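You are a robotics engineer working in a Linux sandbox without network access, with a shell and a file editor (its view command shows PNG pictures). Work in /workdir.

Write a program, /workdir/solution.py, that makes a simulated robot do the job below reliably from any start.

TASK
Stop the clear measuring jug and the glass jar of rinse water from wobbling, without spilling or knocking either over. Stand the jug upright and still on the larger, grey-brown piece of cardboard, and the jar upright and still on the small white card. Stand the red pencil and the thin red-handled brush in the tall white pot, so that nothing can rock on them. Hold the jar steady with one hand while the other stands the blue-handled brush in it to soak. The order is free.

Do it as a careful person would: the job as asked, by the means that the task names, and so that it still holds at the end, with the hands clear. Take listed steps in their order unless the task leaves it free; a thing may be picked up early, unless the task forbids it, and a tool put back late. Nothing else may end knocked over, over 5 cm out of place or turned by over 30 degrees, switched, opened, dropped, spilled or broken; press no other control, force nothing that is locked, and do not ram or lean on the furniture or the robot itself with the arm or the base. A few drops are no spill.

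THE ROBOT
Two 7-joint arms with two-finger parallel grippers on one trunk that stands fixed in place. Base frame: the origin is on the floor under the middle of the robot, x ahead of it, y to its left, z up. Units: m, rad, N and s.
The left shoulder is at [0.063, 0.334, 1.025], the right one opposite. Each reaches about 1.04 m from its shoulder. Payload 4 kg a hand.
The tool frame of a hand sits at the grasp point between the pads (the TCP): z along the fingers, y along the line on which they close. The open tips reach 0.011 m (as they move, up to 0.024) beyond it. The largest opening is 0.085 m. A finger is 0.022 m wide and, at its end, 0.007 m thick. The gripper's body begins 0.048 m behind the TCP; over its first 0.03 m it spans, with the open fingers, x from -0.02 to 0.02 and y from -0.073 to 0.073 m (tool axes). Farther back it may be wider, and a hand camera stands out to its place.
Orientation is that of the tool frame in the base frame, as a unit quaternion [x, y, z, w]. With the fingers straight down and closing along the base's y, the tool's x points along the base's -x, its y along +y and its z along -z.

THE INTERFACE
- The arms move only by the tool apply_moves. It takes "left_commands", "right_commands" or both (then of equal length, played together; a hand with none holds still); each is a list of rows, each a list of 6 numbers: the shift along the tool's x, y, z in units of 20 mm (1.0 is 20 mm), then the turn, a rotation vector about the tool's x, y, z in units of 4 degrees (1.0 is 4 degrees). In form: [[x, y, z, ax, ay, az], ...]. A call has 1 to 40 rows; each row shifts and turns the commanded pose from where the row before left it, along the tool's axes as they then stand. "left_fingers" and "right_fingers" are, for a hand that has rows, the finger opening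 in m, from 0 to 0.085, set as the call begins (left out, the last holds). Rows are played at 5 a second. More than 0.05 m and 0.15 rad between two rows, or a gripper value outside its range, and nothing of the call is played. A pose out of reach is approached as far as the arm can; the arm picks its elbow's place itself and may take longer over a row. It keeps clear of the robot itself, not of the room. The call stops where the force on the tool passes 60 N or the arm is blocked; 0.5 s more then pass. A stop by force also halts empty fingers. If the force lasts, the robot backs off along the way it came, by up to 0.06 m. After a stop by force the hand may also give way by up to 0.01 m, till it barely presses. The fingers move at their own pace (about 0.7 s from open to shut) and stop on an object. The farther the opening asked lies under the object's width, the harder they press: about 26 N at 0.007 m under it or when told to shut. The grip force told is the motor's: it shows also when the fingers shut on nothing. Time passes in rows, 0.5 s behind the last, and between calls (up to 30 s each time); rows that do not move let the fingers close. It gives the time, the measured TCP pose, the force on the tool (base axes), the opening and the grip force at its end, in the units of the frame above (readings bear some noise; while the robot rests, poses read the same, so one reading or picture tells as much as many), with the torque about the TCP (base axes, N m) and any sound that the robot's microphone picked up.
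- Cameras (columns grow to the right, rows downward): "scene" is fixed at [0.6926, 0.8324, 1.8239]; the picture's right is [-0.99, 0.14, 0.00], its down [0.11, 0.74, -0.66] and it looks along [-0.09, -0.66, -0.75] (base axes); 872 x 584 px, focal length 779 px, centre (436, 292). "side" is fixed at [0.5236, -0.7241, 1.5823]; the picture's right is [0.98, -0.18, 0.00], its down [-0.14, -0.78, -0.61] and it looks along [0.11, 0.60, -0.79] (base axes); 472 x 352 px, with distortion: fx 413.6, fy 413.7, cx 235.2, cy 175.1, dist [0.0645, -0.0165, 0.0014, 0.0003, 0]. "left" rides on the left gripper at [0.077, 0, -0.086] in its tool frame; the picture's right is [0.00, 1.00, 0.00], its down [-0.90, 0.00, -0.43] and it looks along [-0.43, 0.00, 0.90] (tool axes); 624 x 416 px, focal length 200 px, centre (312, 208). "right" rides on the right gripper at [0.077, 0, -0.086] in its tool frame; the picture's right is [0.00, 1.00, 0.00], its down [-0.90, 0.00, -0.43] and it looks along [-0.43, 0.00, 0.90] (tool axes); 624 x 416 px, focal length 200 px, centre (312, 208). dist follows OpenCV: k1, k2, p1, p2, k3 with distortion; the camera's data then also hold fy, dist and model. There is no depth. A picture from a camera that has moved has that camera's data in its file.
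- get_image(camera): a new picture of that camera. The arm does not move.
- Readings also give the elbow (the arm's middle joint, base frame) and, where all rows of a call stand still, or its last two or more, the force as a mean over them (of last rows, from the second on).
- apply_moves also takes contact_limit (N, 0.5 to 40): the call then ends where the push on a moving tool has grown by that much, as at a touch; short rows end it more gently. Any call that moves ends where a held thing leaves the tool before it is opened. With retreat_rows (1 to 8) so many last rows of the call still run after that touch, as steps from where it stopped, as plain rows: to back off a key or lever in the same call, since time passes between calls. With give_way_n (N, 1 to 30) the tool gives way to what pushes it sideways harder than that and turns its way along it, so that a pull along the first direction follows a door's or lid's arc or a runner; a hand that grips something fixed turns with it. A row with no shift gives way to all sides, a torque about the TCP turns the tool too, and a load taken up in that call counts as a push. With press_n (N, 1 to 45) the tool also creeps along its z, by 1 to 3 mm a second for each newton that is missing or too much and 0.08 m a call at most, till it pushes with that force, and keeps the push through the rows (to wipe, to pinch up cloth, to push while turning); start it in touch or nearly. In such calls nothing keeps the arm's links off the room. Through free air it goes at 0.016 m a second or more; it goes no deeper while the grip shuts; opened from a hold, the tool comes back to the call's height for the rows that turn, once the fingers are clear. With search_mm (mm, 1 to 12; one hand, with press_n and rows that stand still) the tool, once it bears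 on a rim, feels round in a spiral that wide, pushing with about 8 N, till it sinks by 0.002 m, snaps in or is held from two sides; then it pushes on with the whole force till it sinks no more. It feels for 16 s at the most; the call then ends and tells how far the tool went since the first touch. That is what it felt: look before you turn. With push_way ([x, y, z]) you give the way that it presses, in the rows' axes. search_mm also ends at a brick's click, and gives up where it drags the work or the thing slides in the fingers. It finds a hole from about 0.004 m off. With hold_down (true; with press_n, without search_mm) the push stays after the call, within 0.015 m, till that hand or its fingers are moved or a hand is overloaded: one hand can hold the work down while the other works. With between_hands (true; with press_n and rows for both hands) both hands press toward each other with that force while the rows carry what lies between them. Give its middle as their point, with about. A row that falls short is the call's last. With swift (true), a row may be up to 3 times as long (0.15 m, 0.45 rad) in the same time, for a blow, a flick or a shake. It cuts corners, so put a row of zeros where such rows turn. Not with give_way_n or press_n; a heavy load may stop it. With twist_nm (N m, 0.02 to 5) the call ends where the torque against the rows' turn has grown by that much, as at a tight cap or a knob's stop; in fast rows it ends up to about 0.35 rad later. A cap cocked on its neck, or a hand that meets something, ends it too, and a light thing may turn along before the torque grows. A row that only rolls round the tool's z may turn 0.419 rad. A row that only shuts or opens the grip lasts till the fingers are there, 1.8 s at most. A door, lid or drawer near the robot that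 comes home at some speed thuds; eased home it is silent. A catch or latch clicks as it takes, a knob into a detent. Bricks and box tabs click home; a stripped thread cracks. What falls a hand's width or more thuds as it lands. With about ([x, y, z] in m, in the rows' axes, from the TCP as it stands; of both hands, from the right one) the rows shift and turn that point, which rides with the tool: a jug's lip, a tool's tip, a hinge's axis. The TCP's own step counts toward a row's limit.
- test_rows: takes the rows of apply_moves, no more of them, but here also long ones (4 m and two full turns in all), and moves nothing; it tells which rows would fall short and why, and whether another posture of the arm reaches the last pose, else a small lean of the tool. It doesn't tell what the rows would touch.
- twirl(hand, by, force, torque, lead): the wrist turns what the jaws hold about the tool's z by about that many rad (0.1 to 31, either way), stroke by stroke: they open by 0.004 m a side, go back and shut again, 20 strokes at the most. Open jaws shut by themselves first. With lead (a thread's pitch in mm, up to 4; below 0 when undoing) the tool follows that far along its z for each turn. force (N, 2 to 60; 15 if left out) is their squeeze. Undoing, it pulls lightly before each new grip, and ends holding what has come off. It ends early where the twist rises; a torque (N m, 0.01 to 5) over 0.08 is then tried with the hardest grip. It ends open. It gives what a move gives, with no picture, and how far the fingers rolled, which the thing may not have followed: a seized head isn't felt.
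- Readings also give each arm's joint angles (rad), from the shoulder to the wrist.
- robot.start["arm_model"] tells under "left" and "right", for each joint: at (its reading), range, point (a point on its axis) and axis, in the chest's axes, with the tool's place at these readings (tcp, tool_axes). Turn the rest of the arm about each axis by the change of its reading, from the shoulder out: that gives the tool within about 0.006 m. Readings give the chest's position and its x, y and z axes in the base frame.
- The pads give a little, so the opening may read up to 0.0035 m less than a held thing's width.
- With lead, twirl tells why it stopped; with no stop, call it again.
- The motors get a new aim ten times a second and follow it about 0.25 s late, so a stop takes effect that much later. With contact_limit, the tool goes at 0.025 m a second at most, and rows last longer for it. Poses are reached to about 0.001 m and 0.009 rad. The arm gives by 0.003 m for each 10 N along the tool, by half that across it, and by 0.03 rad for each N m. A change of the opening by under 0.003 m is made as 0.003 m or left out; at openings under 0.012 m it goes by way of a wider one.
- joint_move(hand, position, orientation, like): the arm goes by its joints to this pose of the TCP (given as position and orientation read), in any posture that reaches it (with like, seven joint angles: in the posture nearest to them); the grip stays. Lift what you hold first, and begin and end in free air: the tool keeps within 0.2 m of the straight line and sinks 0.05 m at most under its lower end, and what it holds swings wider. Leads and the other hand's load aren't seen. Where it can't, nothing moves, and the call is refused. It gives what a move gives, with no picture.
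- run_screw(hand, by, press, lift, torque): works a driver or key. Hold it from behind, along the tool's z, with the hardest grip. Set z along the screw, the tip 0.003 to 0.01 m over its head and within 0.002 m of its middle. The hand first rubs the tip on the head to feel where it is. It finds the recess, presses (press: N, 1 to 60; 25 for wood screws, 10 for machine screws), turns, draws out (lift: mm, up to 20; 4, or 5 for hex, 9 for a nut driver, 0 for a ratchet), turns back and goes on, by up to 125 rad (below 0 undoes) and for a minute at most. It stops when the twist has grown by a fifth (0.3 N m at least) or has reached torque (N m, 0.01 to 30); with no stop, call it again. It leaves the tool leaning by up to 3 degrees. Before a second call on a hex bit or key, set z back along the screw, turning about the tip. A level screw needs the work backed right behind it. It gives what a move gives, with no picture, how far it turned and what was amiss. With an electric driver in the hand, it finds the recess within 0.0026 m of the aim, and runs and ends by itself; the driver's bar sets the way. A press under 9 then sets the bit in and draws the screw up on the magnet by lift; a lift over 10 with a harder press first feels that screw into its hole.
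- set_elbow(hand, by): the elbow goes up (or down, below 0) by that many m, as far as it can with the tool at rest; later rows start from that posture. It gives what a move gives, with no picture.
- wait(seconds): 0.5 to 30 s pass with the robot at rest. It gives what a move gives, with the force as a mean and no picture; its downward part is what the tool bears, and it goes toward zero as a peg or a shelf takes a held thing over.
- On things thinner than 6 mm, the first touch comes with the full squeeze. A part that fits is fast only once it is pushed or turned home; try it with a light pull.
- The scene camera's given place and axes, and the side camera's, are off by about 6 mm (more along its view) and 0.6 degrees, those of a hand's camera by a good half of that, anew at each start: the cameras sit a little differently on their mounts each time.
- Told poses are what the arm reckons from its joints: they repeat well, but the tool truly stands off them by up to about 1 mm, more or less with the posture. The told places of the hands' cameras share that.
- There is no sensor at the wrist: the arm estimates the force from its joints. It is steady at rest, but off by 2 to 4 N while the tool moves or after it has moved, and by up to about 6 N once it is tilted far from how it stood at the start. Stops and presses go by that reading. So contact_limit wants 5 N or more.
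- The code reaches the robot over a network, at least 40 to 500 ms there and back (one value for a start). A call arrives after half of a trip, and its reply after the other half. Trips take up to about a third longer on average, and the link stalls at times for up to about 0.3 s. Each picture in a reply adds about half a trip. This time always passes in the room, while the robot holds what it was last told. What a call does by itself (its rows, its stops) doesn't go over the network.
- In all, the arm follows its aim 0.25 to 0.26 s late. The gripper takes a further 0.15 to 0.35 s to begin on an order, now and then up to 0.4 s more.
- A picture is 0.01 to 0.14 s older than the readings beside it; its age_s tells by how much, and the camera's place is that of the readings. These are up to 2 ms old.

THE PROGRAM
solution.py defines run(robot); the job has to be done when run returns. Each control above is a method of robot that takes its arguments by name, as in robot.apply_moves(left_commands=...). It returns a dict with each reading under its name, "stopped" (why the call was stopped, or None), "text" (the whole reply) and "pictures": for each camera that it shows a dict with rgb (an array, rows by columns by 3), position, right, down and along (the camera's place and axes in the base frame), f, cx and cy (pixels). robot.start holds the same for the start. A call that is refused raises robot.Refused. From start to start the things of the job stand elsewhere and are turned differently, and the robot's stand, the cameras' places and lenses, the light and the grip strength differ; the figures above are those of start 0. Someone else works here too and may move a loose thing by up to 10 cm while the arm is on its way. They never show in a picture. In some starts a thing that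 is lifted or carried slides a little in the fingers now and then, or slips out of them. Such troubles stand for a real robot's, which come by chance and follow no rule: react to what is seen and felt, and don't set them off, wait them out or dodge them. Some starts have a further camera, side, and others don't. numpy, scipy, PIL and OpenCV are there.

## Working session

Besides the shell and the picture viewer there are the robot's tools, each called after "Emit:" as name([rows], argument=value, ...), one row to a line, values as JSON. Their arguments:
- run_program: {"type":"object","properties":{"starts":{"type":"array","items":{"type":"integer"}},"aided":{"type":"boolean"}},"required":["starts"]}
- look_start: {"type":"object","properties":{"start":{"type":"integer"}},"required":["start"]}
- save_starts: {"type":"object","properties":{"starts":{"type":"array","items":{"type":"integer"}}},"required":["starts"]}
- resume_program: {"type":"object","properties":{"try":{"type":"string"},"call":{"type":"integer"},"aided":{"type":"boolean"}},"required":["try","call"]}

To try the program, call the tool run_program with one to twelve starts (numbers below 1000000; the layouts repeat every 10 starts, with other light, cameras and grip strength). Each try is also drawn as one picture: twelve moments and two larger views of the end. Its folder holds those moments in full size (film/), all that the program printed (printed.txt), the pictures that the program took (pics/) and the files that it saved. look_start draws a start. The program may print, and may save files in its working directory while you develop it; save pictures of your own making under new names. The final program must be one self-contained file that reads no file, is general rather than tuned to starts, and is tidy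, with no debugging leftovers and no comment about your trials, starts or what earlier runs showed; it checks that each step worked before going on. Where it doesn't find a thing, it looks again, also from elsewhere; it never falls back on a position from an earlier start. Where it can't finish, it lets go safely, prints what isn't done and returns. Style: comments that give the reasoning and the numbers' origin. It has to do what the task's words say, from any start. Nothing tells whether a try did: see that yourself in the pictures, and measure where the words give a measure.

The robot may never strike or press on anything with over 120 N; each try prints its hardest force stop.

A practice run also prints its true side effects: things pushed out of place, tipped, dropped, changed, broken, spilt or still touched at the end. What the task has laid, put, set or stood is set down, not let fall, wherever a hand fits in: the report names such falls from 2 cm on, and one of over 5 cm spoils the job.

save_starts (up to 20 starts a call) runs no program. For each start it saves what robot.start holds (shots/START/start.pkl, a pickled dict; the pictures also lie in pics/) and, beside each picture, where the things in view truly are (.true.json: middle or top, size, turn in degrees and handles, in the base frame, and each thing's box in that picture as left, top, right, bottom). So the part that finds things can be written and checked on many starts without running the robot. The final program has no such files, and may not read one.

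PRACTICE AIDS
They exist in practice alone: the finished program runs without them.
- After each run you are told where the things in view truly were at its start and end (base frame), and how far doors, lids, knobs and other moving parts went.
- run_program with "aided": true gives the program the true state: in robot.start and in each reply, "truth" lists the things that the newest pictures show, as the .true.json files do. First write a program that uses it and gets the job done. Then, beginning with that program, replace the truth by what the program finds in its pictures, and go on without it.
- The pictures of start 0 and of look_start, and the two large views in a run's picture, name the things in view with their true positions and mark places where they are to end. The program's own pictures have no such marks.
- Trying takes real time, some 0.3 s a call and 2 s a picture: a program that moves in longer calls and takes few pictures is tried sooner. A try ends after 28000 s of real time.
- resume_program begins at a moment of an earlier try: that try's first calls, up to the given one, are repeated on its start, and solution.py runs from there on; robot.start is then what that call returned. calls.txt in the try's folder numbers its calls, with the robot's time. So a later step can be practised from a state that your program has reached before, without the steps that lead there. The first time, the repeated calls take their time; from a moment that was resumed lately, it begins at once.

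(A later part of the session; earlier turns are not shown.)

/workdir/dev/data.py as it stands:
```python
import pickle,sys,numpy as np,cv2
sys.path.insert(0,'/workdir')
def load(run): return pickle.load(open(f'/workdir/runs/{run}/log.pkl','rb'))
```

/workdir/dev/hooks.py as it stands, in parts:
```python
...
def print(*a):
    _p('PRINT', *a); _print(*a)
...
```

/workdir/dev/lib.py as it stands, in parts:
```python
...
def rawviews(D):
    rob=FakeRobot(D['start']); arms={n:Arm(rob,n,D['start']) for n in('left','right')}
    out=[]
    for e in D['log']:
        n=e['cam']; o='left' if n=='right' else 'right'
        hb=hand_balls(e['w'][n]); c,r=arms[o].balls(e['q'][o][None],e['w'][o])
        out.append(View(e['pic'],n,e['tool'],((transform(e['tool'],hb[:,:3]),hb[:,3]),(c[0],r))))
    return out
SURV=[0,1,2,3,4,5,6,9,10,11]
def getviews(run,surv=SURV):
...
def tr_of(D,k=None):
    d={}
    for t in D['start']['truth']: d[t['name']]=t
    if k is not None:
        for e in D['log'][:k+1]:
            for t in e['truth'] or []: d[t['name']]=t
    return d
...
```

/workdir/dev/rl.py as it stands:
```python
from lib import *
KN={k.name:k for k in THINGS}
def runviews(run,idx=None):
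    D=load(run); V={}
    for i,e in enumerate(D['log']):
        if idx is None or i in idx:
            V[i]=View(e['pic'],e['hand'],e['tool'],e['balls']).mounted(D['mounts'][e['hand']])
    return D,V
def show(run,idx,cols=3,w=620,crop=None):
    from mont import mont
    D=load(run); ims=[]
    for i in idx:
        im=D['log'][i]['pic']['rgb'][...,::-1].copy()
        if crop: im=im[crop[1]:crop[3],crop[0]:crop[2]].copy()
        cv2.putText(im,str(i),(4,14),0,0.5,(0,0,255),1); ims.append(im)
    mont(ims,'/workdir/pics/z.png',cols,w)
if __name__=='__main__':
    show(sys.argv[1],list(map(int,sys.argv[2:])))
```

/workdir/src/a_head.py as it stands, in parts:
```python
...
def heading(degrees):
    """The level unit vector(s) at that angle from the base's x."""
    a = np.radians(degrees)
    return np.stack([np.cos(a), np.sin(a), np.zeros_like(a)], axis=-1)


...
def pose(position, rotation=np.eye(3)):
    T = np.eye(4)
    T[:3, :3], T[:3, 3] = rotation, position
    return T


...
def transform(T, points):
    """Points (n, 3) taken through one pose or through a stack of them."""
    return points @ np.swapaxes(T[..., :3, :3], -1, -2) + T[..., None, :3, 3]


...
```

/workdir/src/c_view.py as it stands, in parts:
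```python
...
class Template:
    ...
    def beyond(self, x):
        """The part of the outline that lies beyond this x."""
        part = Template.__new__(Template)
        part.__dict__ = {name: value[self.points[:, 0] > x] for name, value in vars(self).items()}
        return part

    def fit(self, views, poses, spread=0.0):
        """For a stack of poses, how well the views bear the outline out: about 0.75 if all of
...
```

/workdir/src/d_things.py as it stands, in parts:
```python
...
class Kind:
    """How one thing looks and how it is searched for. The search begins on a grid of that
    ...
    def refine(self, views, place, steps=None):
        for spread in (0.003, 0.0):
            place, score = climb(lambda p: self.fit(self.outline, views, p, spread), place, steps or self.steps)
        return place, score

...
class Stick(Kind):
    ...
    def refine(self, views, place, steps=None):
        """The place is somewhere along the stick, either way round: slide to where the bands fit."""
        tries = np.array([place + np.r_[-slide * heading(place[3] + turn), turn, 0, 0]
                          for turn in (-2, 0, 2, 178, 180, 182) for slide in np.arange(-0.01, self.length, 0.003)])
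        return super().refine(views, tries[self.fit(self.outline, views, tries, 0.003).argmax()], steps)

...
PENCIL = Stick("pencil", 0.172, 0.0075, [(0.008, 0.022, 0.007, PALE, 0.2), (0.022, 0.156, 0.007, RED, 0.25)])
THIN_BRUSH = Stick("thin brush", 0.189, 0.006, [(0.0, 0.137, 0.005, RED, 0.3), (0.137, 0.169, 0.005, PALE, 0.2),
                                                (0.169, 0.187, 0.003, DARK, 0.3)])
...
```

View /workdir/pics/z.png

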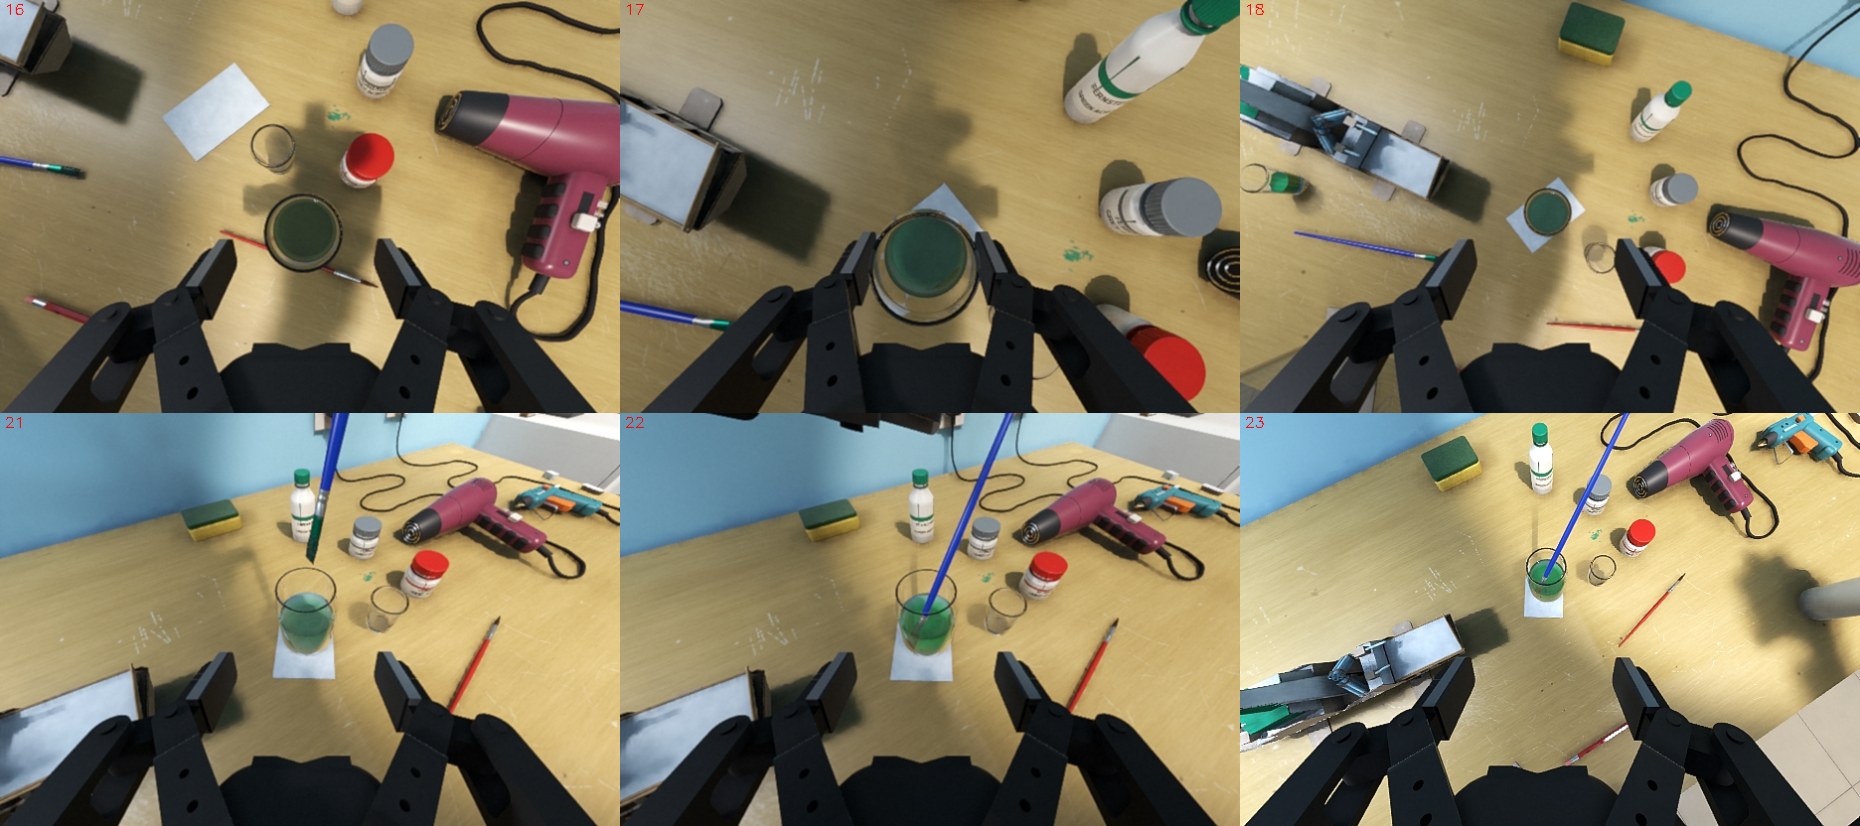

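```bash
cd /workdir/dev; sed -i "s/c,r=arms\[o\].balls(e\['q'\]\[o\]\[None\],e\['w'\]\[o\])/c,r=arms[o].balls(e['q'][o]); c=c[None]/" lib.py; cat > t_prof.py <<'E'
from rl import *
np.set_printoptions(linewidth=250,precision=2,suppress=True)
def prof(v,T,L):
    x=np.arange(-0.012,L+0.012,0.008)
    def at(y): return v.at(transform(T,np.c_[x,x*0+y,x*0]))
    c=at(0); bg=(at(0.009)+at(-0.009))/2
    return (c-bg)[:,:3].T
for k in (PENCIL,THIN_BRUSH):
    A=[]
    for s in range(0,10):
        D,V,table,_=getviews(f'006_start{s}'); t=tr_of(D)['pencil' if k is PENCIL else 'round paint brush']
        for i in ((9,4) if k is PENCIL else (12,10)):
            p0=np.r_[np.array(t['centre'][:2])-heading(t['yaw'])[:2]*k.length/2,table+k.thickness/2,t['yaw'],0,0]
            p,sc=Kind.refine(k,[V[i]],p0); A.append(prof(V[i],k.pose(p),k.length))
    A=np.array(A); print(k.name); print(np.round(np.arange(-12,k.length*1000+12,8))); print(np.median(A,0)); print('body',A[:,:,6:17].mean(2).T)
E
python3 t_prof.py
```

```text
pencil
[-12.  -4.   4.  12.  20.  28.  36.  44.  52.  60.  68.  76.  84.  92. 100. 108. 116. 124. 132. 140. 148. 156. 164. 172. 180.]
[[-0.    0.04  0.17  0.36  0.3  -0.12 -0.06 -0.04 -0.04 -0.04 -0.03 -0.03 -0.05 -0.03 -0.04 -0.05 -0.05 -0.04 -0.04 -0.06 -0.05 -0.05 -0.03 -0.02 -0.01]
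 [-0.    0.06  0.2  -0.1  -0.    0.54  0.4   0.17  0.17  0.18  0.19  0.19  0.18  0.19  0.17  0.18  0.17  0.19  0.29  0.4   0.39  0.27  0.06  0.02  0.  ]
 [ 0.   -0.02 -0.08 -0.31 -0.24  0.42  0.39  0.13  0.18  0.2   0.19  0.14  0.13  0.14  0.12  0.12  0.11  0.11  0.2   0.27  0.22  0.17  0.11  0.14  0.03]]
body [[-0.06 -0.06 -0.07 -0.03 -0.03 -0.02 -0.08 -0.06 -0.05 -0.03 -0.07 -0.03 -0.07 -0.03 -0.04  0.   -0.04 -0.03 -0.04 -0.01]
 [ 0.29  0.29  0.33  0.21  0.19  0.2   0.31  0.39  0.19  0.21  0.31  0.22  0.34  0.21  0.16  0.18  0.23  0.19  0.19  0.16]
 [ 0.28  0.13  0.25  0.13  0.19  0.13  0.27  0.25  0.2   0.15  0.28  0.13  0.31  0.13  0.17  0.11  0.19  0.11  0.22  0.1 ]]
thin brush
[-12.  -4.   4.  12.  20.  28.  36.  44.  52.  60.  68.  76.  84.  92. 100. 108. 116. 124. 132. 140. 148. 156. 164. 172. 180. 188. 196.]
[[-0.01 -0.02 -0.15 -0.18 -0.2  -0.18 -0.13 -0.1  -0.11 -0.09 -0.08 -0.09 -0.07 -0.06 -0.07 -0.06 -0.01 -0.01 -0.07  0.24  0.29  0.28  0.28 -0.2  -0.16 -0.05 -0.01]
 [ 0.    0.02  0.27  0.39  0.43  0.47  0.48  0.48  0.51  0.48  0.41  0.35  0.28  0.25  0.29  0.34  0.27  0.29  0.34 -0.05 -0.09 -0.09 -0.09  0.11  0.09  0.02  0.  ]
 [ 0.01  0.03  0.32  0.37  0.36  0.38  0.36  0.34  0.32  0.31  0.26  0.17  0.07  0.03 -0.01  0.13  0.26  0.21  0.27 -0.06 -0.11 -0.07 -0.07  0.76  0.64  0.24  0.02]]
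body [[-0.13 -0.09 -0.14 -0.11 -0.11 -0.09 -0.2  -0.07 -0.08 -0.06 -0.09 -0.06 -0.13 -0.11 -0.1  -0.05 -0.02 -0.05 -0.09 -0.05]
 [ 0.59  0.18  0.6   0.25  0.61  0.16  0.73  0.15  0.45  0.13  0.55  0.17  0.65  0.18  0.59  0.25  0.43  0.12  0.5   0.16]
 [ 0.16  0.28  0.13  0.36  0.16  0.31  0.27  0.2   0.07  0.28  0.2   0.27  0.23  0.21  0.21  0.17  0.03  0.27  0.09  0.13]]
```

```bash
cd /workdir; sed -n '45p;49p;61p;80p' runs/007_start0/calls.txt | cut -c1-400; cd dev; cat > t_head.py <<'E'
from rl import *
H=THIN_BRUSH.outline.beyond(0.163)
for k,n in ((PENCIL,'pencil'),(THIN_BRUSH,'round paint brush')):
    out=[]
    for s in range(0,10):
        D,V,table,_=getviews(f'006_start{s}'); t=tr_of(D)[n]
        for ii in ([SURV,[9],[4],[7]] if k is PENCIL else [SURV,[12],[10],[9]]):
            vs=[V[i] for i in ii]
            p0=np.r_[np.array(t['centre'][:2])-heading(t['yaw'])[:2]*k.length/2,table+k.thickness/2,t['yaw'],0,0]
            p,sc=THIN_BRUSH.refine(vs,p0); out.append(f"{THIN_BRUSH.fit(H,vs,p[None])[0]:.2f}({sc:.2f},{PENCIL.refine(vs,p0)[1]:.2f})")
    print(n,' '.join(out))
D,V=runviews('007_start0',[24])
for p0 in ([0.55,0.082,0.752,270,0,0],[0.702,-0.243,0.752,105.25,0,0]):
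    vs=[V[24]];p,sc=THIN_BRUSH.refine(vs,np.array(p0)); print(sc,THIN_BRUSH.fit(H,vs,p[None]))
E
python3 t_head.py
```

```text
45 115.1 s apply_moves
49 125.8 s apply_moves
61 152.6 s apply_moves
80 200.9 s apply_moves
pencil 0.00(0.50,0.71) 0.17(0.58,0.77) 0.11(0.56,0.76) 0.11(0.60,0.79) 0.13(0.53,0.72) 0.13(0.58,0.78) 0.33(0.59,0.75) 0.18(0.61,0.80) -0.03(0.49,0.74) 0.42(0.44,0.72) 0.19(0.49,0.70) 0.12(0.60,0.77) -0.01(0.53,0.74) 0.08(0.60,0.81) 0.11(0.60,0.82) 0.07(0.60,0.82) 0.06(0.52,0.71) 0.12(0.54,0.74) 0.19(0.56,0.76) 0.06(0.57,0.76) 0.02(0.50,0.72) 0.19(0.56,0.75) 0.27(0.57,0.77) 0.05(0.56,0.78) -0.01(0.49,0.71) 0.14(0.60,0.79) 0.09(0.52,0.74) 0.10(0.55,0.74) -0.05(0.46,0.67) 0.26(0.41,0.53) 0.14(0.48,0.70) 0.12(0.59,0.79) 0.07(0.51,0.71) 0.12(0.54,0.75) 0.20(0.54,0.74) 0.04(0.57,0.81) 0.11(0.51,0.71) 0.23(0.56,0.75) 0.20(0.47,0.64) 0.27(0.59,0.78)
round paint brush 0.72(0.69,0.69) 0.86(0.83,0.81) 0.00(0.53,0.54) 0.86(0.82,0.79) 0.76(0.70,0.69) 0.89(0.85,0.83) 0.00(0.50,0.58) 0.88(0.86,0.85) 0.78(0.69,0.67) 0.87(0.84,0.82) 0.13(0.44,0.42) 0.86(0.81,0.79) 0.81(0.74,0.70) 0.90(0.86,0.82) 0.87(0.65,0.57) 0.89(0.85,0.84) 0.74(0.66,0.64) 0.82(0.78,0.77) 0.75(0.50,0.46) 0.81(0.79,0.77) 0.75(0.68,0.68) 0.86(0.81,0.78) 0.00(0.44,0.54) 0.86(0.83,0.82) 0.76(0.70,0.69) 0.88(0.85,0.82) 0.84(0.60,0.54) 0.87(0.84,0.83) 0.77(0.69,0.66) 0.87(0.84,0.83) 0.00(0.47,0.60) 0.86(0.80,0.79) 0.71(0.64,0.63) 0.85(0.78,0.76) 0.75(0.52,0.47) 0.83(0.79,0.78) 0.69(0.65,0.63) 0.84(0.81,0.79) 0.81(0.52,0.44) 0.83(0.80,0.78)
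0.8328478516849138 [-0.00940405]
0.7132166708843454 [0.]
```

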